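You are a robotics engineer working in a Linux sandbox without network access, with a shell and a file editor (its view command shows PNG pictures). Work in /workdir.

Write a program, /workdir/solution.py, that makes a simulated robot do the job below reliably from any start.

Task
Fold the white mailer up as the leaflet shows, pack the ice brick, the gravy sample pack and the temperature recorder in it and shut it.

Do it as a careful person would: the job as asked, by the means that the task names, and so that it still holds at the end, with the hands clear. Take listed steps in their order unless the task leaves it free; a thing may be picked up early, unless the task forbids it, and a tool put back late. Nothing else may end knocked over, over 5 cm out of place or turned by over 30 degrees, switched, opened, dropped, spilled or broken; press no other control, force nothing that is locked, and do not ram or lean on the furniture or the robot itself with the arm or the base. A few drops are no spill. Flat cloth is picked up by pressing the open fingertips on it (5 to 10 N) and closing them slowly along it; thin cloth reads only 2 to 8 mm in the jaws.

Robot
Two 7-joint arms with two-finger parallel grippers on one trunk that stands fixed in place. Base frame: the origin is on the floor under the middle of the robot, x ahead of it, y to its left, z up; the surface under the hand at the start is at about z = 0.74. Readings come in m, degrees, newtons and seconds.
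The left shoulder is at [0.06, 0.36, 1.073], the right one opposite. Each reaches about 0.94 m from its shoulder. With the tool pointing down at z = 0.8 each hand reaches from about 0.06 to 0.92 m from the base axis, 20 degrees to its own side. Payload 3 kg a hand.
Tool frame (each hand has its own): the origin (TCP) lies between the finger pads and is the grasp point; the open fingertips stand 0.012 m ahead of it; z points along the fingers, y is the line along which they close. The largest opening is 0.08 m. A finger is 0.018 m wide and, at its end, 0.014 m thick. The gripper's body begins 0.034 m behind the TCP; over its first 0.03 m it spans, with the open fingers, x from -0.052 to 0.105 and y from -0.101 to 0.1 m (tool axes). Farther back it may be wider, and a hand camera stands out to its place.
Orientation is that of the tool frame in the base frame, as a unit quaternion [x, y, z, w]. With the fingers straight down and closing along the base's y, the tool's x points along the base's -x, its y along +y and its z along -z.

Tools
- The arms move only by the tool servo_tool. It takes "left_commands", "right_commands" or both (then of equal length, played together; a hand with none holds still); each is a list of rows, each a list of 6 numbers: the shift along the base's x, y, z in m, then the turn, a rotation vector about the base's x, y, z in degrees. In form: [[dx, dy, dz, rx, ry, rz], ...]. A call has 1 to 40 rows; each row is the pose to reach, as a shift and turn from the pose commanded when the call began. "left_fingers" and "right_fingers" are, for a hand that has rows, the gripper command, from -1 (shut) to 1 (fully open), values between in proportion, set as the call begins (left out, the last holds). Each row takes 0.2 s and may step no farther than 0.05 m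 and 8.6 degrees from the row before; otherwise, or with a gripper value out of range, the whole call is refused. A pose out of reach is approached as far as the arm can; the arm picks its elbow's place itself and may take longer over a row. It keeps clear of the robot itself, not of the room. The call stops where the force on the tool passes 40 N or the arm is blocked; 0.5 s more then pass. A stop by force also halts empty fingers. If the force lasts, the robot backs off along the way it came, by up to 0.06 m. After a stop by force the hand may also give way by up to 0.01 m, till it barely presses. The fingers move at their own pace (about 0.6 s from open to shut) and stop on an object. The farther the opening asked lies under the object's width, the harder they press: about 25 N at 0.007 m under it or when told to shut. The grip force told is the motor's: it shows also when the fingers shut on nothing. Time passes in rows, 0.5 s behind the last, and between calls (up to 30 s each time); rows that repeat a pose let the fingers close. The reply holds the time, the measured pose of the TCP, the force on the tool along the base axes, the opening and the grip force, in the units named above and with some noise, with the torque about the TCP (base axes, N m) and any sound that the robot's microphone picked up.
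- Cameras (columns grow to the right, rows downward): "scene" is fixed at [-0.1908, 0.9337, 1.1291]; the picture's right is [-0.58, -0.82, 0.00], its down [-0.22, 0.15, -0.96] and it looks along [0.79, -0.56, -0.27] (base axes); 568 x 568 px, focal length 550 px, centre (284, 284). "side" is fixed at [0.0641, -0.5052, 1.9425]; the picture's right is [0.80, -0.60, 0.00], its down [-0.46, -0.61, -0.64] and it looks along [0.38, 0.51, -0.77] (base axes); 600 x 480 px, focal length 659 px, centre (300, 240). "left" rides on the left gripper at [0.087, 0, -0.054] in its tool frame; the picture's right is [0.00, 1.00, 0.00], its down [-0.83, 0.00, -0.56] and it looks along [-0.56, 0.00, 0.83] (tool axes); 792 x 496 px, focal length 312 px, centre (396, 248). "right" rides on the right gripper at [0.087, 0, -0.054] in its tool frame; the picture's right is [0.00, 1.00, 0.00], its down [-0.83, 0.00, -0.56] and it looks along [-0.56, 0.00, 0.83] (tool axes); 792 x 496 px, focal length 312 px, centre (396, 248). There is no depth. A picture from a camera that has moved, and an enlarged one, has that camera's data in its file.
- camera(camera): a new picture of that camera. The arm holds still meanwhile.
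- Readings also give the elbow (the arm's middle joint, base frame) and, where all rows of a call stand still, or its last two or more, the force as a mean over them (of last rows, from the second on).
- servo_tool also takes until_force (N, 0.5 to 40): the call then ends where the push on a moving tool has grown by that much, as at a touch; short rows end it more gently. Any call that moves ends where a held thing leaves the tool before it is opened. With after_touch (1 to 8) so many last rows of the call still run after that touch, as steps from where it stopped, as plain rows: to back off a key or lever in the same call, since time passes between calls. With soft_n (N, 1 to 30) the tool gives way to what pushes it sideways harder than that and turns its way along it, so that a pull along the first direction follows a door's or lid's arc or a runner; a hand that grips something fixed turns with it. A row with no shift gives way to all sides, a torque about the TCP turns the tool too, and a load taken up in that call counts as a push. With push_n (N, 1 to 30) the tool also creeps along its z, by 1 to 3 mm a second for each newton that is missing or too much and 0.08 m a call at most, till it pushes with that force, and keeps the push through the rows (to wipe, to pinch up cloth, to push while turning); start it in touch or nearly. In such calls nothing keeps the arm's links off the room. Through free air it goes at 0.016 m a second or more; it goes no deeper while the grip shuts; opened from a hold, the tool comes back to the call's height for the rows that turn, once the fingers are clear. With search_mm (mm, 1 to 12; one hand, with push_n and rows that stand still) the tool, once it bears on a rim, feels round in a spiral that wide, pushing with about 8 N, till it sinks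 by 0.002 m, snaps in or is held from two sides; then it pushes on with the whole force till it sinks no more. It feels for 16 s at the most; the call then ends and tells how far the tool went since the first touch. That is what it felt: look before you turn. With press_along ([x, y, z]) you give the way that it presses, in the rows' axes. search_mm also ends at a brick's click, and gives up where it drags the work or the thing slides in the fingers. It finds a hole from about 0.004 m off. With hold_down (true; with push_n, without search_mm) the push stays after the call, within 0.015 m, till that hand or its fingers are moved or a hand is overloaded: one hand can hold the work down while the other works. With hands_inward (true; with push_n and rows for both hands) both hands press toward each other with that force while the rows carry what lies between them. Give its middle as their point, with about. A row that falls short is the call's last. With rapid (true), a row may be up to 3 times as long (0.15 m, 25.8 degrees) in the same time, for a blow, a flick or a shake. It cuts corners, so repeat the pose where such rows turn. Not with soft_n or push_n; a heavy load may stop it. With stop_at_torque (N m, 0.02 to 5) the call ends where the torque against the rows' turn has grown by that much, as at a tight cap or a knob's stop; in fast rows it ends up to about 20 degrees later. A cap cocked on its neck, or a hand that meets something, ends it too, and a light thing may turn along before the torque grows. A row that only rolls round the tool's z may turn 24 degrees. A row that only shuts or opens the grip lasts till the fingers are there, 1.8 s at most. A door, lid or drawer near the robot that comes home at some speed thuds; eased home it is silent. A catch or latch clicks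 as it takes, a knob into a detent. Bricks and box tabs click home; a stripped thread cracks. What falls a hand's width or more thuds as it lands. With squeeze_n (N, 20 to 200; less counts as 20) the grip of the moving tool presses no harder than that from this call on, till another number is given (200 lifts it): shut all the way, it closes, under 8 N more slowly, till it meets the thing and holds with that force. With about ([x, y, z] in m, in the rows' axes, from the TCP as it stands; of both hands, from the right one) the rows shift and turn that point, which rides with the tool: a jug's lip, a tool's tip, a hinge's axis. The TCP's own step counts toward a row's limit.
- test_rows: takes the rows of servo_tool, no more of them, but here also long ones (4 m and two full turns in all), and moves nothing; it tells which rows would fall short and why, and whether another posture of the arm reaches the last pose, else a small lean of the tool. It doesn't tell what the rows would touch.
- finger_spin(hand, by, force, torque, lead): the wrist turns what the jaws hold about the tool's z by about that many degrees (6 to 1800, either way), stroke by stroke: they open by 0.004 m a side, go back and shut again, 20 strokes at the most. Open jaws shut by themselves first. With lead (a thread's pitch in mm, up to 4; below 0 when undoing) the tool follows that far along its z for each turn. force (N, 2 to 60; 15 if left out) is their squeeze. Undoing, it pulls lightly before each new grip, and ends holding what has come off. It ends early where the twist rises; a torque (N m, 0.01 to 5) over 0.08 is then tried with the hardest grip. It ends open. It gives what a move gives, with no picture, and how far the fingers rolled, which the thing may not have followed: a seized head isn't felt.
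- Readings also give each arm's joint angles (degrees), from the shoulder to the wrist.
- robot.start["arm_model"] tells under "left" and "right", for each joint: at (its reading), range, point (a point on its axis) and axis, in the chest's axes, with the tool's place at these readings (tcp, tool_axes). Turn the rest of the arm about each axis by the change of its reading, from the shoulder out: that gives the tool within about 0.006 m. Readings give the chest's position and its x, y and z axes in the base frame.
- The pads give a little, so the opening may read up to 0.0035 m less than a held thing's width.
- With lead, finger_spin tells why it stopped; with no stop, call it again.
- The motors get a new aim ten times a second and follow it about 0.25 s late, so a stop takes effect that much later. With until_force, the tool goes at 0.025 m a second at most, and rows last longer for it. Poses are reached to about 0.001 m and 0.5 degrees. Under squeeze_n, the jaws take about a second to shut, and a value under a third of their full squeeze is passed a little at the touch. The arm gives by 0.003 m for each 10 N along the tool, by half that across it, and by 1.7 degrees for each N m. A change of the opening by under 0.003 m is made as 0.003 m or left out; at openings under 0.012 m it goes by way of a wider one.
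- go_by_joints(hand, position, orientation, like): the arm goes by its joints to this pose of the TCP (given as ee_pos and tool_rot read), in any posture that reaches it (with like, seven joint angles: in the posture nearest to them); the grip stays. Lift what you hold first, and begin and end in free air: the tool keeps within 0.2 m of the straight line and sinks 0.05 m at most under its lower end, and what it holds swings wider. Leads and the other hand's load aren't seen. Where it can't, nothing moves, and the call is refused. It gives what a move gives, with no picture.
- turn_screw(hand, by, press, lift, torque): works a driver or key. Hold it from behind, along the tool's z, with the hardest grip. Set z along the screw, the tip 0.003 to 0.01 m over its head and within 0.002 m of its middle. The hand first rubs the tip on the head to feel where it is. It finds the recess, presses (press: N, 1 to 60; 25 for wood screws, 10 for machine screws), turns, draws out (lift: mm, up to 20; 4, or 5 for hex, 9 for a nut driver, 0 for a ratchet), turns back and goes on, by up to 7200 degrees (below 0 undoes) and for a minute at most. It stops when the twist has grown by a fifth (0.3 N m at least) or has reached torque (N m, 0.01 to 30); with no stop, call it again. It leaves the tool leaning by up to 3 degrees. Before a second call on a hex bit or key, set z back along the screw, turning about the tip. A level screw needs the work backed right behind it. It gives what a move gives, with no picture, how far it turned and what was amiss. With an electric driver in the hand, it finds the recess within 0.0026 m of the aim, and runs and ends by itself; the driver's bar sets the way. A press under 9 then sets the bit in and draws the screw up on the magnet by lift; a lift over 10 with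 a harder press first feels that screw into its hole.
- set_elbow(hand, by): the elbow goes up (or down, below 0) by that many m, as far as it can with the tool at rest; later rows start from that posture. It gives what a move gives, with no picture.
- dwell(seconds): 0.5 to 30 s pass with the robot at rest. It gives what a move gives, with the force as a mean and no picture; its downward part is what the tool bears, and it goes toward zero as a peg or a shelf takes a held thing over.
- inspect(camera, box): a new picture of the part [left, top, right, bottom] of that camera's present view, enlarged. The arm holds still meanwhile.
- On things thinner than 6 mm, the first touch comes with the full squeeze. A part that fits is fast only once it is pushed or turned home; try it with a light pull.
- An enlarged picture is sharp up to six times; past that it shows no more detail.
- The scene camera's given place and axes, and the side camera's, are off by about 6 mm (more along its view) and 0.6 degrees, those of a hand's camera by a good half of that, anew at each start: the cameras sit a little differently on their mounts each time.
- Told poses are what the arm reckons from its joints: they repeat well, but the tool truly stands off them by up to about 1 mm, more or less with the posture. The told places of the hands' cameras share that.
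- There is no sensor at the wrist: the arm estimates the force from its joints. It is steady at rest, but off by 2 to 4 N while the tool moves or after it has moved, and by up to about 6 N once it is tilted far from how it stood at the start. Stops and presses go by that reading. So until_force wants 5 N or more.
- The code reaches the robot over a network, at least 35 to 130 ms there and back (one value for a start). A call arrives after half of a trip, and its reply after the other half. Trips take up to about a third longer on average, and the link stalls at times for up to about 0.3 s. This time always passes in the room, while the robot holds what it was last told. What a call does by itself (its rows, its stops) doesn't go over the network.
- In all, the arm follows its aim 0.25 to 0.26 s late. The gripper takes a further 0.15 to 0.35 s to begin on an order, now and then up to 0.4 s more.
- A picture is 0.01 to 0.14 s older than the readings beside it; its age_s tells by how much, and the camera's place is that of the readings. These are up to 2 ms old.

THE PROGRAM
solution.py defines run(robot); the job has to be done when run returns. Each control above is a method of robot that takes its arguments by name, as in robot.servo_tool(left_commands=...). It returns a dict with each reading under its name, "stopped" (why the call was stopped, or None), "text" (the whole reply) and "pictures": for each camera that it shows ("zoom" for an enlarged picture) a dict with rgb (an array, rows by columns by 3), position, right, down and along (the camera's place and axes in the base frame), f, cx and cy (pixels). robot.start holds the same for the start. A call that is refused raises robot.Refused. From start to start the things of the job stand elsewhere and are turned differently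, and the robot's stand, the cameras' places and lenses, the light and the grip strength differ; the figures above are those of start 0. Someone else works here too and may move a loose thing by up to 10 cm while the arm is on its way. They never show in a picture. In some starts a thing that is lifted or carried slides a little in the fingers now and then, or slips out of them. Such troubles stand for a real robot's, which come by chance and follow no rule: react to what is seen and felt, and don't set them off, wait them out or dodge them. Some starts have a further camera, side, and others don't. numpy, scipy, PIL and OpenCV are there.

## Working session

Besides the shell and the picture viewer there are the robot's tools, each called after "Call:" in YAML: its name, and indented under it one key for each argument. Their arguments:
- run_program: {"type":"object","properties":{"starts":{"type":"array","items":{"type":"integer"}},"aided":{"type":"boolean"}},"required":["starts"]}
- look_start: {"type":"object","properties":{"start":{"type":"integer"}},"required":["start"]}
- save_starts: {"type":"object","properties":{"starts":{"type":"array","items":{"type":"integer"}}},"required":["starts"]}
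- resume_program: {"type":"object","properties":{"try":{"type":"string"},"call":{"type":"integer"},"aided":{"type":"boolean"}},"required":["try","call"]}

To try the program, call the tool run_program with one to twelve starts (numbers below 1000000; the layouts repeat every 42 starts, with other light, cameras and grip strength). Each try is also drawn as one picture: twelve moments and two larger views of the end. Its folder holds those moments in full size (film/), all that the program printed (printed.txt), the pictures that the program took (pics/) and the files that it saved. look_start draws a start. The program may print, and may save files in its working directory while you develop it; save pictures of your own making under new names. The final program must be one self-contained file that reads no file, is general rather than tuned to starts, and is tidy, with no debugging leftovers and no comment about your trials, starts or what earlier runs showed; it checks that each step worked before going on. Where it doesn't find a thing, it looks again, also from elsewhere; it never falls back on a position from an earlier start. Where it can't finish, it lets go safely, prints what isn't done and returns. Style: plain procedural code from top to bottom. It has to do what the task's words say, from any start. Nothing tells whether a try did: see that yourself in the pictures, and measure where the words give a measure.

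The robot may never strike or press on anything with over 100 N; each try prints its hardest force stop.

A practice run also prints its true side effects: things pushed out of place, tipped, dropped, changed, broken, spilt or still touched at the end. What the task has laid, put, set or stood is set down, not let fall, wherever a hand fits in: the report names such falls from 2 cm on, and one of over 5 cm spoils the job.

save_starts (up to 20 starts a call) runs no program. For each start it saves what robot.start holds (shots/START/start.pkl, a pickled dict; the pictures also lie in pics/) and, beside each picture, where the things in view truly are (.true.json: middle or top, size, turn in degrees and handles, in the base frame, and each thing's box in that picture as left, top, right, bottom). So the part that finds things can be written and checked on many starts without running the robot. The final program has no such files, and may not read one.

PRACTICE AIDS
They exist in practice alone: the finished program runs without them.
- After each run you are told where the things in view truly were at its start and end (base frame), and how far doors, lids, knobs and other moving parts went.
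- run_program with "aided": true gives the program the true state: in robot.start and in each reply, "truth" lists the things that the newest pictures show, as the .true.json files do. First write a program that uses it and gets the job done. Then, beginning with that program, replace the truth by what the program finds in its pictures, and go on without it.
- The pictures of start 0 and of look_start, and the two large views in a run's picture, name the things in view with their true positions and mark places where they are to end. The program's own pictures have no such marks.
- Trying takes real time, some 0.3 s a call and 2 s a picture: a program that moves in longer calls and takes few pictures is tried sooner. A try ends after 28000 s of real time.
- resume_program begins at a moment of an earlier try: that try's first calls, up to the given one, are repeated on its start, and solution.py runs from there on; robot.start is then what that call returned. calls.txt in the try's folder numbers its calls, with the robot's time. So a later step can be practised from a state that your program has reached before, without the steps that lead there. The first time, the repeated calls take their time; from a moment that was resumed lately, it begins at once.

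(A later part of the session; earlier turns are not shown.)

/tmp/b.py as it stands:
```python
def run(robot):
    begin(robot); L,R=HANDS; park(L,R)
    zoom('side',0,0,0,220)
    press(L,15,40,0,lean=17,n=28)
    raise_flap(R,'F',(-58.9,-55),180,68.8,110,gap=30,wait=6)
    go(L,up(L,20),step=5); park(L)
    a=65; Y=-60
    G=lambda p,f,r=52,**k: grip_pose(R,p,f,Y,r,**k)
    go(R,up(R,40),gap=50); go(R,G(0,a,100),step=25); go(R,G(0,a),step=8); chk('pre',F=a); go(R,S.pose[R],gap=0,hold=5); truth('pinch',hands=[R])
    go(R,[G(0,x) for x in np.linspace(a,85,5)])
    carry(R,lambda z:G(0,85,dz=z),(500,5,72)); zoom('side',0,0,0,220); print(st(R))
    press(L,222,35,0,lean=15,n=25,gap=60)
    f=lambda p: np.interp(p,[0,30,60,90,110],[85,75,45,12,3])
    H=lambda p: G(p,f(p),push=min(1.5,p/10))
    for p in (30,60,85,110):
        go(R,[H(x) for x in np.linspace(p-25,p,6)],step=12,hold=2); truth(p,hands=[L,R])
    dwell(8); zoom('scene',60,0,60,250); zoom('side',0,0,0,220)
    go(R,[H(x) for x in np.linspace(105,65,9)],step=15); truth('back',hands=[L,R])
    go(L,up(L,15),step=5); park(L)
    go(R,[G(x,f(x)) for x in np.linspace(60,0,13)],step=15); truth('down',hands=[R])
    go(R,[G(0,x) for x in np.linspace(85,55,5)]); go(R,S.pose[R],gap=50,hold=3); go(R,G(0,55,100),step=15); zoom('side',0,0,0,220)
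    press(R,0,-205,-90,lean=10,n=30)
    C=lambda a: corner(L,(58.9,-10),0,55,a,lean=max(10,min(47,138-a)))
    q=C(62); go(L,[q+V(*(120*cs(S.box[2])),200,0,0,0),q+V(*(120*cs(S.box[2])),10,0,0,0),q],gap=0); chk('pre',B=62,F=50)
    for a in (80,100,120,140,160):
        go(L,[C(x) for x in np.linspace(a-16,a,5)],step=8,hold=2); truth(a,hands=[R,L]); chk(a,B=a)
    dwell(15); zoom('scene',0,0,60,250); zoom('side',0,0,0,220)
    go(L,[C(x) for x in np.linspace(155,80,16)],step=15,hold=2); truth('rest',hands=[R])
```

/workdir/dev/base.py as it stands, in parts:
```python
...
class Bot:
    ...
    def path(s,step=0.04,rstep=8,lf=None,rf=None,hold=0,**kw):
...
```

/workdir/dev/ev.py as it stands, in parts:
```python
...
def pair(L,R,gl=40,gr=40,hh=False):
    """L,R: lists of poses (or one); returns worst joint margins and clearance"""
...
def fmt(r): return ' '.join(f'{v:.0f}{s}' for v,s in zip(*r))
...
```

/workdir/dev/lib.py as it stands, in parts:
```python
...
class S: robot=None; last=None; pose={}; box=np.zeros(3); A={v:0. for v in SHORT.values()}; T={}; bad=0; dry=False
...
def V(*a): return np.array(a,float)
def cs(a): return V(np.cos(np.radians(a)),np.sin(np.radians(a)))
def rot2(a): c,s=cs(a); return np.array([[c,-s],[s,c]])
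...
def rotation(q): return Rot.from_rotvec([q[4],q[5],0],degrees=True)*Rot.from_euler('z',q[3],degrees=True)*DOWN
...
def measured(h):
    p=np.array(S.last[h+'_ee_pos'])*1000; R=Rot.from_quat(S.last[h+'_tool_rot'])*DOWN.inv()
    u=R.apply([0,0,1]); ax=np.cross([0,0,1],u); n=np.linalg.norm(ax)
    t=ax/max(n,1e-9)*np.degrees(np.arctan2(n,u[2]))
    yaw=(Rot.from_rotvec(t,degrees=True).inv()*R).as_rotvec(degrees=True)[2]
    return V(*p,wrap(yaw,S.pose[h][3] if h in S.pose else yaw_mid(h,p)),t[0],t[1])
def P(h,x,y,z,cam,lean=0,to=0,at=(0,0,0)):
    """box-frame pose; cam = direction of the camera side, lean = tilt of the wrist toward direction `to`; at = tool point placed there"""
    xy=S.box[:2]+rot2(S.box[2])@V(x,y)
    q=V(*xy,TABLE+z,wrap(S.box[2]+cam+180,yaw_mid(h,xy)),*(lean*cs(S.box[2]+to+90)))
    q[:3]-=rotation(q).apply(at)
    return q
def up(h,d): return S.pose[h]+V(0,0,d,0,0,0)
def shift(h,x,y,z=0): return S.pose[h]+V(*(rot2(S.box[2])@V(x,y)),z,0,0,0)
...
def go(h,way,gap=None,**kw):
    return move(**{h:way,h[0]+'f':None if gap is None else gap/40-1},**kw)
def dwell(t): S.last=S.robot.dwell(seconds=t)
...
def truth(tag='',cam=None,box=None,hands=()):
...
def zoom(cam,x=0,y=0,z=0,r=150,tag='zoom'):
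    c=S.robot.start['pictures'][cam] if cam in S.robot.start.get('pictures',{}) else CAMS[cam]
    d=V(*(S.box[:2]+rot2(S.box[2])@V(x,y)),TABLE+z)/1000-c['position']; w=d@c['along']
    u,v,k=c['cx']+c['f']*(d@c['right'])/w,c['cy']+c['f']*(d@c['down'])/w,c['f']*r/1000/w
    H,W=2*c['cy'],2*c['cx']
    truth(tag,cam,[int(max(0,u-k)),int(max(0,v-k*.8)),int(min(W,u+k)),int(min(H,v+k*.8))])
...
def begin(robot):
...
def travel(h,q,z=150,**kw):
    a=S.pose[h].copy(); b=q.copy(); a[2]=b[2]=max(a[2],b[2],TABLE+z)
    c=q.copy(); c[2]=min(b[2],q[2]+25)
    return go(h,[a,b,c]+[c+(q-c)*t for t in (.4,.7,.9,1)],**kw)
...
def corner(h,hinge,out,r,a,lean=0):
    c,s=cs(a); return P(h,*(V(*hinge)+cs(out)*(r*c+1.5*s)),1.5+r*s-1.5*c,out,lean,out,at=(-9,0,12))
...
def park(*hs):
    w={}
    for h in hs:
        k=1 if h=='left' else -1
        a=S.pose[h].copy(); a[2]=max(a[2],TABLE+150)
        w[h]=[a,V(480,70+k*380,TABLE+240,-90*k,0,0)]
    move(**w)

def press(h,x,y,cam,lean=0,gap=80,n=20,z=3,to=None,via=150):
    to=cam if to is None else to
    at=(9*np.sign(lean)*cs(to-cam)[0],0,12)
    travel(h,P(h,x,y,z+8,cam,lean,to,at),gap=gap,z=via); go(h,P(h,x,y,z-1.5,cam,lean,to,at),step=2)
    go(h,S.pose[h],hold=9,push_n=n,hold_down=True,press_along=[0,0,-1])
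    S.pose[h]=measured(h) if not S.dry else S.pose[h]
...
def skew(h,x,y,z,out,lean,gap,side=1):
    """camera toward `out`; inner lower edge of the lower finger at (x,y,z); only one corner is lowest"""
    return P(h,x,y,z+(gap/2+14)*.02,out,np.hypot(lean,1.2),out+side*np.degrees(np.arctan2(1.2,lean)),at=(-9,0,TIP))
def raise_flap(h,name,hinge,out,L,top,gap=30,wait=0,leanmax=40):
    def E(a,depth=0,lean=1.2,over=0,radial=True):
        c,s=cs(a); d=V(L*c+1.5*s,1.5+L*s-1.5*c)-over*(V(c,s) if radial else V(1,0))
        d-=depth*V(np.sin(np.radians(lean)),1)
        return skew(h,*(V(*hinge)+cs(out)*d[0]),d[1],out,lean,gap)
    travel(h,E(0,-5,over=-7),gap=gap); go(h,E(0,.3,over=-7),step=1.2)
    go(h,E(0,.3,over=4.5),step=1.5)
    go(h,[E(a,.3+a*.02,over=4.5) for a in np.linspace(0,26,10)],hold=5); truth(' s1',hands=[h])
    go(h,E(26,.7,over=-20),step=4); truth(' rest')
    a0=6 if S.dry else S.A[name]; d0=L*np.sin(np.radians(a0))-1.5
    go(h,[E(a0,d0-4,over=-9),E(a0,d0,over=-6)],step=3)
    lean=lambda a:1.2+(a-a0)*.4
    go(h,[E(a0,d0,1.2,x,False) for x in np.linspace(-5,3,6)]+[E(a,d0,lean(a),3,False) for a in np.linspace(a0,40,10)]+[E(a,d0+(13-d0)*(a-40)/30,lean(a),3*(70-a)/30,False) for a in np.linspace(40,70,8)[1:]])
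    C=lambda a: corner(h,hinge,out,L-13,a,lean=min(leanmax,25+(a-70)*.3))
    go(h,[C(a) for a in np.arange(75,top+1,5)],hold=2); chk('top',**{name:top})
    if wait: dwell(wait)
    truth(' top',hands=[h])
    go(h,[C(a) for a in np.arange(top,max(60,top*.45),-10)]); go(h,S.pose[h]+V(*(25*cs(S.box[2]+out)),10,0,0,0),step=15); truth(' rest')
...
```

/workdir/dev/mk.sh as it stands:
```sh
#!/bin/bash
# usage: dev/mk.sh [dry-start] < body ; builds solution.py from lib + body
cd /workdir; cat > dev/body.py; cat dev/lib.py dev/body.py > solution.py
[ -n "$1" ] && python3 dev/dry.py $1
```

```bash
cd /workdir && dev/mk.sh <<'EOF'
def run(robot):
    begin(robot); L,R=HANDS; park(L,R)
    import io,contextlib
    zoom('side',0,0,0,220)
    press(L,15,40,0,lean=17,n=28)
    def Q(x,z,gap,ly,lx,cam=180):
        lean=np.hypot(ly,lx); to=180+np.degrees(np.arctan2(lx,ly))
        q=P(R,x,-55,0,cam,lean,to,at=(-9,0,12) if cam==180 else (0,gap/2*sg,12))
        low=min((rotation(q).apply([a,b*(gap/2+14),12.6])[2] for a in(-9,9) for b in(-1,1)))
        q[2]=TABLE+z-low; return q
    travel(R,Q(-140,10,30,0,0),gap=30)
    for gap,ly,lx,z,over,n in [(30,1.2,1.2,-.3,4.5,6),(30,1.2,1.2,-.3,2.5,6),(30,1.2,1.2,-.3,7,6),(30,1.2,1.2,-.3,4.5,1),(30,-1.2,1.2,-.3,4.5,6),(30,-6,1.2,-.3,4.5,6),(30,4,1.2,-.3,4.5,6),(30,0,0,1,4.5,6),(0,1.2,1.2,-.3,4.5,6),(12,1.2,1.2,-.3,4.5,6),(30,1.2,1.2,.5,4.5,6),(60,1.2,.6,-.3,4.5,6)]:
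        o=[]
        with contextlib.redirect_stdout(io.StringIO()):
            X=-127.7+over
            go(R,Q(-135,10,gap,ly,lx),gap=gap,step=10,hold=3)
            ok=go(R,[Q(-135,4,gap,ly,lx),Q(-135,z,gap,ly,lx)],step=1.5,hold=2); z0=measured(R)[2]
            ok=ok and go(R,Q(X,z,gap,ly,lx),step=1.5,hold=2); o.append(f"dz{measured(R)[2]-z0:.1f}")
            for k in range(1,n+1):
                hh=15*k/n
                ok=ok and go(R,Q(X+hh*hh/137,z+hh,gap,ly,lx),step=20,hold=2); truth(); f=rot2(-S.box[2])@np.array(S.last['right_contact_force'][:2])
                o.append(f"{measured(R)[2]-z0:.1f}/{68.8*np.sin(np.radians(S.A['F'])):.1f}({-f[0]:.0f})")
            dwell(3); truth(); o.append(f"{68.8*np.sin(np.radians(S.A['F'])):.1f}")
            go(R,shift(R,-12,0),step=3); truth(); b=S.A['F']
        print(gap,ly,lx,z,over,'' if ok else 'STOP',*o,'rest',b)
        go(R,[up(R,20),Q(-112,20,gap,3,3),Q(-112,8,gap,3,3)],step=10); ok=go(R,Q(-112,2.2,gap,3,3),step=1.5,hold=6) and ok; go(R,Q(-112,20,gap,3,3),step=10); go(R,Q(-135,20,gap,3,3)); truth()
        if not ok: go(L,up(L,20),step=5); press(L,15,40,0,lean=17,n=28,via=30)
EOF
```

```text
(no output)
```

Call:
run_program:
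  starts: [3]
  aided: true

```text
start 3: the program ran to its end; ended at 310 s after 181 calls; force stops 0; side effects: sample box is still touched; picture: runs/037_start3/film.png
truly, at the start (base frame, m): white mailer middle [0.541, 0.143, 0.741], turned -26.0 degrees; ice brick middle [0.419, -0.265, 0.748], turned 35.0 degrees; white mailer inside top [0.543, 0.146, 0.743], turned -26.0 degrees; gravy sample pack middle [0.68, -0.27, 0.748], turned -150.0 degrees; temperature recorder middle [0.562, -0.197, 0.748], turned 64.0 degrees; white mailer right back ear middle [0.691, 0.173, 0.741], turned to 0.0 degrees (shut 90.0, open 0.0); white mailer back wall middle [0.582, 0.227, 0.741], turned to -0.0 degrees (shut 90.0, open 0.0); white mailer right lid wing middle [0.723, 0.261, 0.741], turned to 0.0 degrees (shut 90.0, open 0.0); white mailer right outer wall middle [0.661, 0.085, 0.741], turned to -0.0 degrees (shut 90.0, open 0.0); white mailer lid middle [0.622, 0.31, 0.741], turned to -0.0 degrees (shut 90.0, open 0.0); white mailer right wall top middle [0.695, 0.069, 0.741], turned to 0.0 degrees (shut 90.0, open 0.0); white mailer right inner wall middle [0.729, 0.052, 0.741], turned to 0.0 degrees (shut 90.0, open 0.0); white mailer right front ear middle [0.61, 0.007, 0.741], turned to -0.0 degrees (shut 90.0, open 0.0); white mailer left back ear middle [0.472, 0.279, 0.741], turned to 0.0 degrees (shut 90.0, open 0.0); white mailer front wall middle [0.501, 0.059, 0.741], turned to 0.0 degrees (shut 90.0, open 0.0); white mailer tuck flap middle [0.66, 0.389, 0.741], turned to -0.0 degrees (shut 90.0, open 0.0)
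truly, at the end (base frame, m): white mailer middle [0.549, 0.151, 0.741], turned -21.0 degrees; ice brick middle [0.419, -0.265, 0.748], turned 35.0 degrees; white mailer inside top [0.55, 0.155, 0.743], turned -21.0 degrees; gravy sample pack middle [0.68, -0.27, 0.748], turned -150.0 degrees; temperature recorder middle [0.562, -0.197, 0.748], turned 64.0 degrees; white mailer front wall middle [0.516, 0.064, 0.741], turned to 0.0 degrees (shut 90.0, open 0.0); white mailer right front ear middle [0.63, 0.021, 0.742], turned to -0.0 degrees (shut 90.0, open 0.0); white mailer left outer wall middle [0.425, 0.198, 0.742], turned to 0.1 degrees (shut 90.0, open 0.0); white mailer back wall middle [0.582, 0.238, 0.741], turned to 0.0 degrees (shut 90.0, open 0.0); white mailer left back ear middle [0.468, 0.28, 0.742], turned to 0.0 degrees (shut 90.0, open 0.0); white mailer left front ear middle [0.403, 0.108, 0.741], turned to 0.0 degrees (shut 90.0, open 0.0); white mailer left wall top middle [0.389, 0.212, 0.742], turned to -0.1 degrees (shut 90.0, open 0.0); white mailer left inner wall middle [0.355, 0.225, 0.742], turned to -0.0 degrees (shut 90.0, open 0.0); white mailer right outer wall middle [0.673, 0.103, 0.742], turned to 0.0 degrees (shut 90.0, open 0.0); white mailer right back ear middle [0.695, 0.194, 0.742], turned to 0.0 degrees (shut 90.0, open 0.0); white mailer lid middle [0.615, 0.324, 0.742], turned to -0.0 degrees (shut 90.0, open 0.0)
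truly, parts that move: white mailer right back ear turns from 90 (shut) to 0 (open) degrees: 0 at the start, 0 to 0 on the way, 0 at the end; white mailer back wall turns from 90 (shut) to 0 (open) degrees: -0 at the start, -0 to -0 on the way, 0 at the end; white mailer right lid wing turns from 90 (shut) to 0 (open) degrees: 0 at the start, 0 to 0 on the way, 0 at the end; white mailer right outer wall turns from 90 (shut) to 0 (open) degrees: -0 at the start, -0 to -0 on the way, 0 at the end; white mailer lid turns from 90 (shut) to 0 (open) degrees: -0 at the start, -0 to -0 on the way, -0 at the end; white mailer right wall top turns from 90 (shut) to 0 (open) degrees: 0 at the start, 0 to 0 on the way, -0 at the end; white mailer right inner wall turns from 90 (shut) to 0 (open) degrees: 0 at the start, 0 to 0 on the way, 0 at the end; white mailer right front ear turns from 90 (shut) to 0 (open) degrees: -0 at the start, -0 to -0 on the way, -0 at the end
```

```bash
cd /workdir && d=$(ls -d runs/*|tail -1); cat $d/log.txt
```

```text
[begin]  M(541,143,1) th64 tilt0
[zoom]  M(541,143,1) th64 tilt0
30 1.2 1.2 -0.3 4.5  dz0.1 1.3/1.2(4) 3.0/3.1(5) 5.2/5.2(3) 7.7/7.5(4) 10.3/9.8(6) 12.4/11.0(5) 0.0 rest 0.0
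30 1.2 1.2 -0.3 2.5  dz0.1 0.2/0.1(2) 2.2/2.4(3) 5.1/5.0(5) 7.5/7.3(4) 11.6/0.0(-1) 14.9/0.0(-0) 0.0 rest 0.0
30 1.2 1.2 -0.3 7  dz-0.3 0.0/0.4(10) 2.0/2.3(8) 4.3/4.4(12) 7.0/7.1(12) 9.2/9.2(13) 12.4/12.1(9) 12.1 rest 0.0
30 1.2 1.2 -0.3 4.5  dz0.0 12.0/12.1(7) 12.1 rest 0.0
30 -1.2 1.2 -0.3 4.5  dz0.1 0.4/0.4(10) 2.8/2.9(6) 4.7/4.8(6) 6.7/7.0(7) 9.6/9.8(6) 12.0/11.9(9) 11.9 rest 0.0
30 -6 1.2 -0.3 4.5  dz-0.1 0.2/0.4(6) 2.2/2.4(8) 4.5/4.6(8) 6.7/6.7(6) 9.1/9.1(9) 11.4/11.5(8) 11.5 rest 0.0
30 4 1.2 -0.3 4.5  dz-0.2 0.0/0.1(8) 2.0/2.3(9) 4.6/4.7(8) 7.2/7.2(6) 9.2/9.1(8) 11.8/11.7(9) 11.7 rest 0.0
30 0 0 1 4.5  dz-0.2 0.6/0.7(8) 3.3/3.4(7) 5.8/6.0(6) 8.3/8.5(7) 10.7/10.8(9) 13.2/12.8(8) 12.7 rest 0.0
0 1.2 1.2 -0.3 4.5  dz0.1 0.2/0.1(8) 2.3/2.2(7) 4.7/4.6(6) 6.9/7.0(6) 9.8/9.5(7) 12.1/11.6(8) 11.6 rest 0.0
12 1.2 1.2 -0.3 4.5  dz-0.3 -0.3/0.0(9) 2.1/2.2(7) 4.0/4.2(7) 6.8/7.1(9) 9.5/9.5(8) 11.4/11.5(7) 11.4 rest 0.0
30 1.2 1.2 0.5 4.5  dz-0.5 -0.1/0.5(8) 2.2/2.9(6) 4.9/5.5(6) 7.4/8.0(6) 9.9/10.3(7) 12.2/12.3(6) 12.3 rest 0.0
60 1.2 0.6 -0.3 4.5  dz0.3 0.3/0.1(9) 2.1/2.0(9) 4.4/4.3(8) 7.7/7.3(8) 9.6/9.2(8) 12.4/11.8(8) 11.8 rest 0.0
```

```bash
cd /workdir
python3 - <<'EOF'
s=open('dev/lib.py').read()
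s=s.replace("go(h,E(0,.3,over=4.5),step=1.5)","go(h,E(0,.3,over=7.5),step=1.5)")
s=s.replace("[E(a,.3+a*.02,over=4.5) for a in np.linspace(0,26,10)],hold=5","[E(a,.3+a*.02,over=7.5+a*.1) for a in np.linspace(0,27,8)],hold=5")
s=s.replace("np.linspace(-5,3,6)]+[E(a,d0,lean(a),3,False)","np.linspace(-5,5,6)]+[E(a,d0,lean(a),5,False)").replace("lean(a),3*(70-a)/30","lean(a),5*(70-a)/30")
open('dev/lib.py','w').write(s)
EOF
dev/mk.sh < /tmp/b.py
```

```text
(no output)
```

Call:
run_program:
  starts: [3]
  aided: true

```text
start 3: the program ran to its end; ended at 89 s after 37 calls; force stops 1, the hardest at 40 N; side effects: sample box lid is still touched; picture: runs/038_start3/film.png
truly, at the start (base frame, m): white mailer middle [0.541, 0.143, 0.741], turned -26.0 degrees; ice brick middle [0.419, -0.265, 0.748], turned 35.0 degrees; white mailer inside top [0.543, 0.146, 0.743], turned -26.0 degrees; gravy sample pack middle [0.68, -0.27, 0.748], turned -150.0 degrees; temperature recorder middle [0.562, -0.197, 0.748], turned 64.0 degrees; white mailer right back ear middle [0.691, 0.173, 0.741], turned to 0.0 degrees (shut 90.0, open 0.0); white mailer back wall middle [0.582, 0.227, 0.741], turned to -0.0 degrees (shut 90.0, open 0.0); white mailer right lid wing middle [0.723, 0.261, 0.741], turned to 0.0 degrees (shut 90.0, open 0.0); white mailer right outer wall middle [0.661, 0.085, 0.741], turned to -0.0 degrees (shut 90.0, open 0.0); white mailer lid middle [0.622, 0.31, 0.741], turned to -0.0 degrees (shut 90.0, open 0.0); white mailer right wall top middle [0.695, 0.069, 0.741], turned to 0.0 degrees (shut 90.0, open 0.0); white mailer right inner wall middle [0.729, 0.052, 0.741], turned to 0.0 degrees (shut 90.0, open 0.0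); white mailer right front ear middle [0.61, 0.007, 0.741], turned to -0.0 degrees (shut 90.0, open 0.0); white mailer left back ear middle [0.472, 0.279, 0.741], turned to 0.0 degrees (shut 90.0, open 0.0); white mailer front wall middle [0.501, 0.059, 0.741], turned to 0.0 degrees (shut 90.0, open 0.0); white mailer tuck flap middle [0.66, 0.389, 0.741], turned to -0.0 degrees (shut 90.0, open 0.0)
truly, at the end (base frame, m): white mailer middle [0.546, 0.147, 0.742], turned -24.0 degrees; ice brick middle [0.419, -0.265, 0.748], turned 35.0 degrees; white mailer inside top [0.548, 0.151, 0.743], turned -24.0 degrees; gravy sample pack middle [0.68, -0.27, 0.748], turned -150.0 degrees; temperature recorder middle [0.562, -0.197, 0.748], turned 64.0 degrees; white mailer lid middle [0.622, 0.316, 0.741], turned to -0.0 degrees (shut 90.0, open 0.0); white mailer tuck flap middle [0.658, 0.397, 0.741], turned to 0.2 degrees (shut 90.0, open 0.0); white mailer left lid wing middle [0.519, 0.362, 0.742], turned to 0.2 degrees (shut 90.0, open 0.0); white mailer back wall middle [0.584, 0.232, 0.742], turned to -0.0 degrees (shut 90.0, open 0.0); white mailer left back ear middle [0.473, 0.281, 0.742], turned to 0.1 degrees (shut 90.0, open 0.0); white mailer right lid wing middle [0.725, 0.27, 0.742], turned to 0.0 degrees (shut 90.0, open 0.0); white mailer right outer wall middle [0.667, 0.093, 0.742], turned to -0.0 degrees (shut 90.0, open 0.0); white mailer right back ear middle [0.694, 0.181, 0.742], turned to 0.0 degrees (shut 90.0, open 0.0); white mailer right wall top middle [0.702, 0.077, 0.742], turned to -0.0 degrees (shut 90.0, open 0.0); white mailer front wall middle [0.508, 0.063, 0.751], turned to 16.0 degrees (shut 90.0, open 0.0); white mailer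 right front ear middle [0.619, 0.014, 0.751], turned to 0.0 degrees (shut 90.0, open 0.0)
truly, parts that move: white mailer right back ear turns from 90 (shut) to 0 (open) degrees: 0 at the start, 0 to 0 on the way, 0 at the end; white mailer back wall turns from 90 (shut) to 0 (open) degrees: -0 at the start, -0 to -0 on the way, -0 at the end; white mailer right lid wing turns from 90 (shut) to 0 (open) degrees: 0 at the start, 0 to 0 on the way, 0 at the end; white mailer right outer wall turns from 90 (shut) to 0 (open) degrees: -0 at the start, -0 to -0 on the way, -0 at the end; white mailer lid turns from 90 (shut) to 0 (open) degrees: -0 at the start, -0 to -0 on the way, -0 at the end; white mailer right wall top turns from 90 (shut) to 0 (open) degrees: 0 at the start, 0 to 0 on the way, -0 at the end; white mailer right inner wall turns from 90 (shut) to 0 (open) degrees: 0 at the start, 0 to 0 on the way, -0 at the end; white mailer right front ear turns from 90 (shut) to 0 (open) degrees: -0 at the start, -0 to -0 on the way, 0 at the end
```

```bash
cd /workdir && d=$(ls -d runs/*|tail -1); cat $d/log.txt; ls $d/pics | grep zoom.png
```

```text
[begin]  M(541,143,1) th64 tilt0
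[zoom]  M(541,143,1) th64 tilt0
[ s1]  M(544,146,1) th65 tilt0 r box[-126.8  -51.4   38.8] e[-0.6 -0.6 -0.1] F[ 0.6  0.9 -1.6] g30.1
[ rest]  M(544,146,1) th65 tilt0
  stopped: stopped in row 20 (left hand): the force on the tool passed its limit at 40 of 23 l box[10.4 38.4 17.6] e[3.4 3.  0.3] F[ 0.5 -1.2  2.1] g80.0 r box[-117.3  -56.3   58.7] e[ -9.9 -23.8  -1.2] F[ 0.3 -0.7 -0.8] g30.1
[ top]  M(545,147,1) th66 tilt0 F=16 r box[-57.5 -53.2  59.5] e[-0.1  0.5  0.9] F[-1.   0.3 -2.3] g30.1
[ rest]  M(545,147,1) th66 tilt0 F=16
[pinch]  M(545,147,1) th66 tilt0 F=16 r box[-79.8 -59.6  49.1] e[0.1 1.2 0.5] F[-1.5  1.7  1.6] g0.0
[zoom]  M(545,147,1) th66 tilt0 F=16
r box[-204.   -82.6   54.1] e[0.  0.9 0.8] F[0.4 1.  0.4] g0.0
[30]  M(546,147,2) th66 tilt0 F=16 l box[215.4  35.3  16.8] e[0.2 0.  0. ] F[-8.3 -3.  24.5] g59.8 r box[-28.7 -58.  111. ] e[-1.   0.5  1.1] F[-1.5  1.3  0.1] g0.0
[60]  M(546,147,2) th66 tilt0 F=16 l box[215.4  35.3  16.8] e[0.2 0.  0. ] F[-7.8 -3.2 23.8] g59.8 r box[ 14.3 -59.6 154.2] e[-0.4  0.2  1.8] F[1.3 0.3 1.5] g0.0
  text: ['right hand OOR: row 4 (row 4: the arm is stretched; short by 0.006 m and 0.0 degrees)']
[85]  M(546,147,2) th66 tilt0 F=16 l box[215.4  35.2  16.8] e[0.3 0.  0. ] F[-8.2 -2.7 24.4] g59.8 r box[ 34.9 -59.2 163.5] e[0. 0. 0.] F[ 1.8  2.  -0.5] g0.0
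  text: ['right hand OOR: row 1 (row 1: the arm is stretched; short by 0.008 m and 0.0 degrees)']
[110]  M(546,147,2) th66 tilt0 F=16 l box[215.4  35.2  16.8] e[0.3 0.  0. ] F[-7.9 -3.1 24.3] g59.8 r box[ 35.7 -59.  163.5] e[0. 0. 0.] F[-0.5  0.8  0.3] g0.0
[zoom]  M(546,147,2) th66 tilt0 F=16
[zoom]  M(546,147,2) th66 tilt0 F=16
  text: ['right hand OOR: row 1 (row 1: the arm is stretched; short by 0.015 m and 1.0 degrees)']
002_zoom.png
035_zoom.png
048_zoom.png
049_zoom.png
```

```bash
cd /workdir && cat > /tmp/s1.py <<'EOF'
import sys; sys.path.insert(0,'/workdir/dev')
from ev import *
L,R=HANDS
for box in [(540,140,64),(520,100,35),(520,100,20),(520,100,0),(540,150,90),(540,150,110),(500,0,0),(500,0,20),(500,0,40)]:
    S.box=V(*box)
    for hx,hy,wy in((20,0,0),(20,15,-20),(20,-15,20),(20,-30,30)):
        Rr=[skew(R,-127,wy,0,180,1.2,30),skew(R,-115,wy,30,180,1.2,30),skew(R,-110,wy,42,180,14,30),corner(R,(-58.9,wy),180,56,75,26),corner(R,(-58.9,wy),180,56,110,37)]
        print(box,hy,wy,fmt(pair(P(L,hx,hy,3,0,17,0,(9,0,12)),Rr,80,30,True)),end=' | ')
    print()
EOF
python3 /tmp/s1.py
```

```text
(540, 140, 64) 0 0 47j4 16j6 27aux/tip1 | (540, 140, 64) 15 -20 44j4 18j6 27aux/tip1 | (540, 140, 64) -15 20 50j4 15j6 27aux/tip-1 | (540, 140, 64) -30 30 53j4 14j6 25j6/l7 | 
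(520, 100, 35) 0 0 53j4 7j6 17j6/l7 | (520, 100, 35) 15 -20 50j4 6j6 27aux/tip1 | (520, 100, 35) -15 20 54j2 8j6 6j6/l7 | (520, 100, 35) -30 30 52j2 9j6 4j6/l7 | 
(520, 100, 20) 0 0 54j2 16j6 1j6/l7 | (520, 100, 20) 15 -20 54j4 14j6 15j6/l7 | (520, 100, 20) -15 20 52j2 19j6 -5j6/l7 | (520, 100, 20) -30 30 50j2 20j6 -3j6/l7 | 
(520, 100, 0) 0 0 52j2 35j6 -10j6/l7 | (520, 100, 0) 15 -20 53j2 33j6 -2j6/l7 | (520, 100, 0) -15 20 51j2 38j6 -7j6/l7 | (520, 100, 0) -30 30 49j2 39j6 0j6/l7 | 
(540, 150, 90) 0 0 40j4 39j6 27aux/tip1 | (540, 150, 90) 15 -20 37j4 42j6 27aux/tip1 | (540, 150, 90) -15 20 43j4 36j6 27aux/tip-1 | (540, 150, 90) -30 30 46j4 35j6 33aux/tip-1 | 
(540, 150, 110) 0 0 34j6 47j2 27aux/tip1 | (540, 150, 110) 15 -20 33j6 45j2 27aux/tip1 | (540, 150, 110) -15 20 36j6 49j2 27aux/tip-1 | (540, 150, 110) -30 30 38j6 50j2 33aux/tip-1 | 
(500, 0, 0) 0 0 44j2 22j6 -2j6/l7 | (500, 0, 0) 15 -20 45j2 19j6 12j6/l7 | (500, 0, 0) -15 20 42j2 25j6 -7j6/l7 | (500, 0, 0) -30 30 41j2 26j6 -4j6/l7 | 
(500, 0, 20) 0 0 46j2 3j6 21j6/l7 | (500, 0, 20) 15 -20 48j2 -55j6 27aux/tip1 | (500, 0, 20) -15 20 44j2 5j6 8j6/l7 | (500, 0, 20) -30 30 42j2 6j6 5j6/l7 | 
(500, 0, 40) 0 0 49j2 -71j6 27aux/tip-1 | (500, 0, 40) 15 -20 51j2 -71j6 27aux/tip1 | (500, 0, 40) -15 20 47j2 -71j6 27aux/tip-1 | (500, 0, 40) -30 30 45j2 -71j6 29j6/pilot | 
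```

```bash
cd /workdir && python3 - <<'EOF'
s=open('dev/lib.py').read()
s=s.replace("go(h,E(0,.3,over=7.5),step=1.5)","go(h,E(0,.3,over=6.5),step=1.5); truth(' push',hands=[h])")
s=s.replace("over=7.5+a*.1","over=6.5+a*.04")
open('dev/lib.py','w').write(s)
s=open('/tmp/b.py').read()
s=s.replace("press(L,15,40,0,lean=17,n=28)","press(L,20,0,0,lean=17,n=28)").replace("(-58.9,-55),180,68.8,110,gap=30","(-58.9,0),180,68.8,110,gap=40")
s=s.replace("    go(L,up(L,20),step=5); park(L)\n    a=65","    go(L,up(L,20),step=5); park(L)\n    if not S.dry and S.A['F']<50: return\n    a=65")
open('/tmp/b.py','w').write(s)
EOF
dev/mk.sh < /tmp/b.py
```

```text
(no output)
```

Call:
run_program:
  starts: [3]
  aided: true

```text
start 3: the program ran to its end; ended at 48 s after 18 calls; force stops 1, the hardest at 40 N; side effects: none; picture: runs/039_start3/film.png
truly, at the start (base frame, m): white mailer middle [0.541, 0.143, 0.741], turned -26.0 degrees; ice brick middle [0.419, -0.265, 0.748], turned 35.0 degrees; white mailer inside top [0.543, 0.146, 0.743], turned -26.0 degrees; gravy sample pack middle [0.68, -0.27, 0.748], turned -150.0 degrees; temperature recorder middle [0.562, -0.197, 0.748], turned 64.0 degrees; white mailer right back ear middle [0.691, 0.173, 0.741], turned to 0.0 degrees (shut 90.0, open 0.0); white mailer back wall middle [0.582, 0.227, 0.741], turned to -0.0 degrees (shut 90.0, open 0.0); white mailer right lid wing middle [0.723, 0.261, 0.741], turned to 0.0 degrees (shut 90.0, open 0.0); white mailer right outer wall middle [0.661, 0.085, 0.741], turned to -0.0 degrees (shut 90.0, open 0.0); white mailer lid middle [0.622, 0.31, 0.741], turned to -0.0 degrees (shut 90.0, open 0.0); white mailer right wall top middle [0.695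, 0.069, 0.741], turned to 0.0 degrees (shut 90.0, open 0.0); white mailer right inner wall middle [0.729, 0.052, 0.741], turned to 0.0 degrees (shut 90.0, open 0.0); white mailer right front ear middle [0.61, 0.007, 0.741], turned to -0.0 degrees (shut 90.0, open 0.0); white mailer left back ear middle [0.472, 0.279, 0.741], turned to 0.0 degrees (shut 90.0, open 0.0); white mailer front wall middle [0.501, 0.059, 0.741], turned to 0.0 degrees (shut 90.0, open 0.0); white mailer tuck flap middle [0.66, 0.389, 0.741], turned to -0.0 degrees (shut 90.0, open 0.0)
truly, at the end (base frame, m): white mailer middle [0.546, 0.148, 0.742], turned -26.0 degrees; ice brick middle [0.419, -0.265, 0.748], turned 35.0 degrees; white mailer inside top [0.548, 0.151, 0.743], turned -26.0 degrees; gravy sample pack middle [0.68, -0.27, 0.748], turned -150.0 degrees; temperature recorder middle [0.562, -0.197, 0.748], turned 64.0 degrees; white mailer front wall middle [0.505, 0.064, 0.742], turned to 0.0 degrees (shut 90.0, open 0.0); white mailer right front ear middle [0.614, 0.011, 0.742], turned to 0.0 degrees (shut 90.0, open 0.0); white mailer left front ear middle [0.396, 0.119, 0.742], turned to 0.0 degrees (shut 90.0, open 0.0); white mailer right outer wall middle [0.665, 0.089, 0.742], turned to 0.0 degrees (shut 90.0, open 0.0); white mailer left outer wall middle [0.427, 0.207, 0.742], turned to 0.0 degrees (shut 90.0, open 0.0); white mailer right wall top middle [0.699, 0.072, 0.742], turned to -0.0 degrees (shut 90.0, open 0.0); white mailer left wall top middle [0.393, 0.224, 0.742], turned to -0.0 degrees (shut 90.0, open 0.0); white mailer back wall middle [0.588, 0.232, 0.742], turned to -0.0 degrees (shut 90.0, open 0.0); white mailer right inner wall middle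 [0.733, 0.056, 0.742], turned to -0.0 degrees (shut 90.0, open 0.0); white mailer left inner wall middle [0.359, 0.24, 0.742], turned to -0.0 degrees (shut 90.0, open 0.0); white mailer right back ear middle [0.696, 0.177, 0.742], turned to 0.0 degrees (shut 90.0, open 0.0)
truly, parts that move: white mailer right back ear turns from 90 (shut) to 0 (open) degrees: 0 at the start, 0 to 0 on the way, 0 at the end; white mailer back wall turns from 90 (shut) to 0 (open) degrees: -0 at the start, -0 to -0 on the way, -0 at the end; white mailer right lid wing turns from 90 (shut) to 0 (open) degrees: 0 at the start, 0 to 0 on the way, 0 at the end; white mailer right outer wall turns from 90 (shut) to 0 (open) degrees: -0 at the start, -0 to -0 on the way, 0 at the end; white mailer lid turns from 90 (shut) to 0 (open) degrees: -0 at the start, -0 to -0 on the way, 0 at the end; white mailer right wall top turns from 90 (shut) to 0 (open) degrees: 0 at the start, 0 to 0 on the way, -0 at the end; white mailer right inner wall turns from 90 (shut) to 0 (open) degrees: 0 at the start, 0 to 0 on the way, -0 at the end; white mailer right front ear turns from 90 (shut) to 0 (open) degrees: -0 at the start, -0 to -0 on the way, 0 at the end
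```

```bash
cd /workdir && d=$(ls -d runs/*|tail -1); cat $d/log.txt; ls $d/pics | grep zoom.png
```

```text
[begin]  M(541,143,1) th64 tilt0
[zoom]  M(541,143,1) th64 tilt0
[ push]  M(543,143,1) th64 tilt0 r box[-136.2    1.7   13.6] e[-2.2 -4.3  0.8] F[-6.5 -8.8  6.5] g39.8
  stopped: stopped in row 3 (left hand): the force on the tool passed its limit at 40  of 13 l box[15.9 -0.5 17.8] e[2.4 1.2 0.5] F[0.4 2.  3.8] g79.8 r box[-135.3    1.1   13.4] e[ -6.5 -10.1 -26.8] F[ 0.5  2.2 -2.2] g40.0
[ s1]  M(544,145,1) th64 tilt0 r box[-137.5    1.1   13.4] e[0. 0. 0.] F[ 0.5  2.2 -2.2] g40.0
[ rest]  M(544,145,1) th64 tilt0
[ top]  M(546,148,1) th64 tilt0 r box[-59.1   0.1  58.1] e[ 0.4 -0.1 -0.5] F[-0.2  0.5 -1. ] g40.0
[ rest]  M(546,148,1) th64 tilt0
002_zoom.png
```

```bash
cd /workdir && python3 - <<'EOF'
s=open('dev/lib.py').read()
s=s.replace("def press(h,x,y,cam,lean=0,gap=80,n=20,z=3,to=None,via=150):","def press(h,x,y,cam,lean=0,gap=80,n=20,z=3,to=None,via=150,slant=0,toward=180):")
s=s.replace("press_along=[0,0,-1])","press_along=[*map(float,np.tan(np.radians(slant))*cs(S.box[2]+toward)),-1])")
open('dev/lib.py','w').write(s)
EOF
dev/mk.sh <<'EOF'
def run(robot):
    begin(robot); L,R=HANDS; park(L,R)
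    import io,contextlib
    zoom('side',0,0,0,220)
    Q=lambda x,z:skew(R,x,0,z,180,1.2,40)
    press(L,20,0,0,lean=17,n=20)
    travel(R,Q(-140,10),gap=40)
    for n,slant,lean in [(28,0,17),(28,10,17),(28,20,17),(28,-10,17),(20,0,17),(20,10,17),(20,20,17),(24,12,8),(24,12,17),(14,12,17)]:
        o=[]
        with contextlib.redirect_stdout(io.StringIO()):
          ok=False
          for over in(5,7,9):
            if not ok: go(L,up(L,20),step=5); press(L,20,0,0,lean=lean,n=n,via=30,slant=slant)
            truth(); b0=S.box.copy(); m0=measured(L); X=-127.7+over; bx=lambda v:(rot2(-S.box[2])@np.array(v[:2]))[0]
            if over==5: o.append(f"H({bx(S.last['left_contact_force']):.0f},{S.last['left_contact_force'][2]:.0f})")
            go(R,Q(-135,10),step=10)
            ok=go(R,[Q(-135,4),Q(-135,-.3),Q(X,-.3)],step=1.5,hold=2); f1=-bx(S.last['right_contact_force'])
            ok=ok and go(R,[Q(X+hh*hh/137,hh) for hh in(4,8,12,15)],step=20,hold=3); f2=-bx(S.last['right_contact_force']); m1=measured(L); truth()
            o.append(f"| {over}: {'' if ok else 'STOP'} N{f1:.0f},{f2:.0f} F{S.A['F']:.0f} dh{bx(m1-m0):.1f} db{bx(S.box-b0):.0f}")
            go(R,shift(R,-15,0),step=3)
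        print(n,slant,lean,*o)
EOF
```

```text
(no output)
```

Call:
run_program:
  starts: [3]
  aided: true

```text
start 3: the program ran to its end; ended at 311 s after 152 calls; force stops 8, the hardest at 40 N; side effects: sample box is still touched; picture: runs/040_start3/film.png
truly, at the start (base frame, m): white mailer middle [0.541, 0.143, 0.741], turned -26.0 degrees; ice brick middle [0.419, -0.265, 0.748], turned 35.0 degrees; white mailer inside top [0.543, 0.146, 0.743], turned -26.0 degrees; gravy sample pack middle [0.68, -0.27, 0.748], turned -150.0 degrees; temperature recorder middle [0.562, -0.197, 0.748], turned 64.0 degrees; white mailer right back ear middle [0.691, 0.173, 0.741], turned to 0.0 degrees (shut 90.0, open 0.0); white mailer back wall middle [0.582, 0.227, 0.741], turned to -0.0 degrees (shut 90.0, open 0.0); white mailer right lid wing middle [0.723, 0.261, 0.741], turned to 0.0 degrees (shut 90.0, open 0.0); white mailer right outer wall middle [0.661, 0.085, 0.741], turned to -0.0 degrees (shut 90.0, open 0.0); white mailer lid middle [0.622, 0.31, 0.741], turned to -0.0 degrees (shut 90.0, open 0.0); white mailer right wall top middle [0.695, 0.069, 0.741], turned to 0.0 degrees (shut 90.0, open 0.0); white mailer right inner wall middle [0.729, 0.052, 0.741], turned to 0.0 degrees (shut 90.0, open 0.0); white mailer right front ear middle [0.61, 0.007, 0.741], turned to -0.0 degrees (shut 90.0, open 0.0); white mailer left back ear middle [0.472, 0.279, 0.741], turned to 0.0 degrees (shut 90.0, open 0.0); white mailer front wall middle [0.501, 0.059, 0.741], turned to 0.0 degrees (shut 90.0, open 0.0); white mailer tuck flap middle [0.66, 0.389, 0.741], turned to -0.0 degrees (shut 90.0, open 0.0)
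truly, at the end (base frame, m): white mailer middle [0.571, 0.164, 0.741], turned -27.0 degrees; ice brick middle [0.419, -0.265, 0.748], turned 35.0 degrees; white mailer inside top [0.573, 0.167, 0.743], turned -27.0 degrees; gravy sample pack middle [0.68, -0.27, 0.748], turned -150.0 degrees; temperature recorder middle [0.562, -0.197, 0.748], turned 64.0 degrees; white mailer front wall middle [0.529, 0.081, 0.742], turned to 0.0 degrees (shut 90.0, open 0.0); white mailer back wall middle [0.613, 0.247, 0.741], turned to 0.0 degrees (shut 90.0, open 0.0); white mailer right front ear middle [0.637, 0.027, 0.742], turned to 0.0 degrees (shut 90.0, open 0.0); white mailer left front ear middle [0.421, 0.137, 0.742], turned to 0.0 degrees (shut 90.0, open 0.0); white mailer left outer wall middle [0.452, 0.224, 0.742], turned to 0.1 degrees (shut 90.0, open 0.0); white mailer right outer wall middle [0.689, 0.103, 0.742], turned to 0.0 degrees (shut 90.0, open 0.0); white mailer left back ear middle [0.504, 0.301, 0.742], turned to 0.0 degrees (shut 90.0, open 0.0); white mailer right back ear middle [0.721, 0.191, 0.742], turned to 0.0 degrees (shut 90.0, open 0.0); white mailer left wall top middle [0.419, 0.241, 0.742], turned to -0.1 degrees (shut 90.0, open 0.0); white mailer right wall top middle [0.723, 0.086, 0.742], turned to -0.0 degrees (shut 90.0, open 0.0); white mailer lid middle [0.655, 0.329, 0.742], turned to -0.0 degrees (shut 90.0, open 0.0)
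truly, parts that move: white mailer right back ear turns from 90 (shut) to 0 (open) degrees: 0 at the start, 0 to 0 on the way, 0 at the end; white mailer back wall turns from 90 (shut) to 0 (open) degrees: -0 at the start, -0 to -0 on the way, 0 at the end; white mailer right lid wing turns from 90 (shut) to 0 (open) degrees: 0 at the start, 0 to 0 on the way, 0 at the end; white mailer right outer wall turns from 90 (shut) to 0 (open) degrees: -0 at the start, -0 to 0.3 on the way, 0 at the end; white mailer lid turns from 90 (shut) to 0 (open) degrees: -0 at the start, -0 to -0 on the way, -0 at the end; white mailer right wall top turns from 90 (shut) to 0 (open) degrees: 0 at the start, 0 to 0 on the way, -0 at the end; white mailer right inner wall turns from 90 (shut) to 0 (open) degrees: 0 at the start, 0 to 0 on the way, 0 at the end; white mailer right front ear turns from 90 (shut) to 0 (open) degrees: -0 at the start, -0 to -0 on the way, 0 at the end
```

```bash
cd /workdir && d=$(ls -d runs/*|tail -1); cat $d/log.txt
```

```text
[begin]  M(541,143,1) th64 tilt0
[zoom]  M(541,143,1) th64 tilt0
28 0 17 H(-5,28) | 5: STOP N0,0 F0 dh0.6 db0 | 7:  N12,7 F10 dh1.6 db2 | 9: STOP N-2,-2 F0 dh1.4 db1
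28 10 17 H(-1,28) | 5:  N8,6 F9 dh0.2 db0 | 7: STOP N-2,-2 F0 dh1.6 db1 | 9:  N7,-3 F1 dh0.3 db8
28 20 17 H(4,28) | 5:  N14,11 F10 dh0.6 db0 | 7:  N18,15 F10 dh1.0 db0 | 9:  N20,16 F9 dh1.4 db1
28 -10 17 H(-1,28) | 5: STOP N-1,-1 F0 dh1.6 db1 | 7:  N12,7 F9 dh2.4 db3 | 9:  N15,13 F10 dh2.5 db3
20 0 17 H(-3,21) | 5:  N9,5 F9 dh0.9 db1 | 7: STOP N-3,-3 F0 dh1.3 db1 | 9:  N13,8 F9 dh3.1 db4
20 10 17 H(-5,23) | 5: STOP N0,0 F0 dh0.9 db1 | 7:  N13,8 F9 dh1.8 db2 | 9: STOP N17,-1 F0 dh1.9 db3
20 20 17 H(1,23) | 5:  N8,7 F10 dh0.9 db0 | 7:  N12,9 F10 dh0.9 db1 | 9:  N19,13 F10 dh0.9 db1
```

```bash
cd /workdir
sed -i 's/press(L,20,0,0,lean=17,n=28)/press(L,20,0,0,lean=17,n=28,slant=20)/; s/press(L,222,35,0,lean=15,n=25,gap=60)/press(L,222,35,0,lean=15,n=25,gap=60,slant=15)/' /tmp/b.py; dev/mk.sh < /tmp/b.py
```

```text
(no output)
```

Call:
run_program:
  starts: [3]
  aided: true

```text
start 3: the program ran to its end; ended at 48 s after 18 calls; force stops 1, the hardest at 40 N; side effects: none; picture: runs/041_start3/film.png
truly, at the start (base frame, m): white mailer middle [0.541, 0.143, 0.741], turned -26.0 degrees; ice brick middle [0.419, -0.265, 0.748], turned 35.0 degrees; white mailer inside top [0.543, 0.146, 0.743], turned -26.0 degrees; gravy sample pack middle [0.68, -0.27, 0.748], turned -150.0 degrees; temperature recorder middle [0.562, -0.197, 0.748], turned 64.0 degrees; white mailer right back ear middle [0.691, 0.173, 0.741], turned to 0.0 degrees (shut 90.0, open 0.0); white mailer back wall middle [0.582, 0.227, 0.741], turned to -0.0 degrees (shut 90.0, open 0.0); white mailer right lid wing middle [0.723, 0.261, 0.741], turned to 0.0 degrees (shut 90.0, open 0.0); white mailer right outer wall middle [0.661, 0.085, 0.741], turned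 to -0.0 degrees (shut 90.0, open 0.0); white mailer lid middle [0.622, 0.31, 0.741], turned to -0.0 degrees (shut 90.0, open 0.0); white mailer right wall top middle [0.695, 0.069, 0.741], turned to 0.0 degrees (shut 90.0, open 0.0); white mailer right inner wall middle [0.729, 0.052, 0.741], turned to 0.0 degrees (shut 90.0, open 0.0); white mailer right front ear middle [0.61, 0.007, 0.741], turned to -0.0 degrees (shut 90.0, open 0.0); white mailer left back ear middle [0.472, 0.279, 0.741], turned to 0.0 degrees (shut 90.0, open 0.0); white mailer front wall middle [0.501, 0.059, 0.741], turned to 0.0 degrees (shut 90.0, open 0.0); white mailer tuck flap middle [0.66, 0.389, 0.741], turned to -0.0 degrees (shut 90.0, open 0.0)
truly, at the end (base frame, m): white mailer middle [0.545, 0.146, 0.741], turned -26.0 degrees; ice brick middle [0.419, -0.265, 0.748], turned 35.0 degrees; white mailer inside top [0.546, 0.149, 0.743], turned -26.0 degrees; gravy sample pack middle [0.68, -0.27, 0.748], turned -150.0 degrees; temperature recorder middle [0.562, -0.197, 0.748], turned 64.0 degrees; white mailer front wall middle [0.504, 0.062, 0.742], turned to 1.0 degrees (shut 90.0, open 0.0); white mailer right front ear middle [0.614, 0.01, 0.742], turned to 0.0 degrees (shut 90.0, open 0.0); white mailer left front ear middle [0.395, 0.116, 0.742], turned to 0.0 degrees (shut 90.0, open 0.0); white mailer right outer wall middle [0.664, 0.088, 0.742], turned to 0.0 degrees (shut 90.0, open 0.0); white mailer left outer wall middle [0.425, 0.204, 0.742], turned to 0.0 degrees (shut 90.0, open 0.0); white mailer right wall top middle [0.698, 0.071, 0.742], turned to -0.0 degrees (shut 90.0, open 0.0); white mailer left wall top middle [0.391, 0.22, 0.742], turned to -0.0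 degrees (shut 90.0, open 0.0); white mailer back wall middle [0.586, 0.23, 0.741], turned to -0.0 degrees (shut 90.0, open 0.0); white mailer right inner wall middle [0.732, 0.055, 0.742], turned to -0.0 degrees (shut 90.0, open 0.0); white mailer left inner wall middle [0.358, 0.237, 0.742], turned to -0.0 degrees (shut 90.0, open 0.0); white mailer right back ear middle [0.694, 0.176, 0.742], turned to 0.0 degrees (shut 90.0, open 0.0)
truly, parts that move: white mailer right back ear turns from 90 (shut) to 0 (open) degrees: 0 at the start, 0 to 0 on the way, 0 at the end; white mailer back wall turns from 90 (shut) to 0 (open) degrees: -0 at the start, -0 to -0 on the way, -0 at the end; white mailer right lid wing turns from 90 (shut) to 0 (open) degrees: 0 at the start, 0 to 0 on the way, 0 at the end; white mailer right outer wall turns from 90 (shut) to 0 (open) degrees: -0 at the start, -0 to -0 on the way, 0 at the end; white mailer lid turns from 90 (shut) to 0 (open) degrees: -0 at the start, -0 to -0 on the way, 0 at the end; white mailer right wall top turns from 90 (shut) to 0 (open) degrees: 0 at the start, 0 to 0 on the way, -0 at the end; white mailer right inner wall turns from 90 (shut) to 0 (open) degrees: 0 at the start, 0 to 0 on the way, -0 at the end; white mailer right front ear turns from 90 (shut) to 0 (open) degrees: -0 at the start, -0 to -0 on the way, 0 at the end
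```

```bash
cd /workdir && d=$(ls -d runs/*|tail -1); cat $d/log.txt; ls $d/pics | grep zoom.png
```

```text
[begin]  M(541,143,1) th64 tilt0
[zoom]  M(541,143,1) th64 tilt0
[ push]  M(542,142,1) th64 tilt0 r box[-135.7    1.    13.6] e[-2.4 -5.1  0.8] F[ -5.7 -12.1   8.3] g40.0
  stopped: stopped in row 3 (left hand): the force on the tool passed its limit at 40  of 13 l box[15.4 -0.5 17.6] e[1.3 0.2 0.3] F[0.1 1.4 3.4] g80.0 r box[-135.     0.8   13.6] e[ -6.1 -10.  -26.6] F[1.1 2.7 0. ] g40.0
[ s1]  M(543,143,1) th64 tilt0 r box[-136.3    1.3   13.6] e[0. 0. 0.] F[1.1 2.7 0. ] g40.0
[ rest]  M(543,143,1) th64 tilt0
[ top]  M(545,146,1) th64 tilt0 r box[-59.2  -0.2  58.6] e[ 0.6 -0.3 -0. ] F[-0.4  0.  -0.6] g40.0
[ rest]  M(545,146,1) th64 tilt0
002_zoom.png
```

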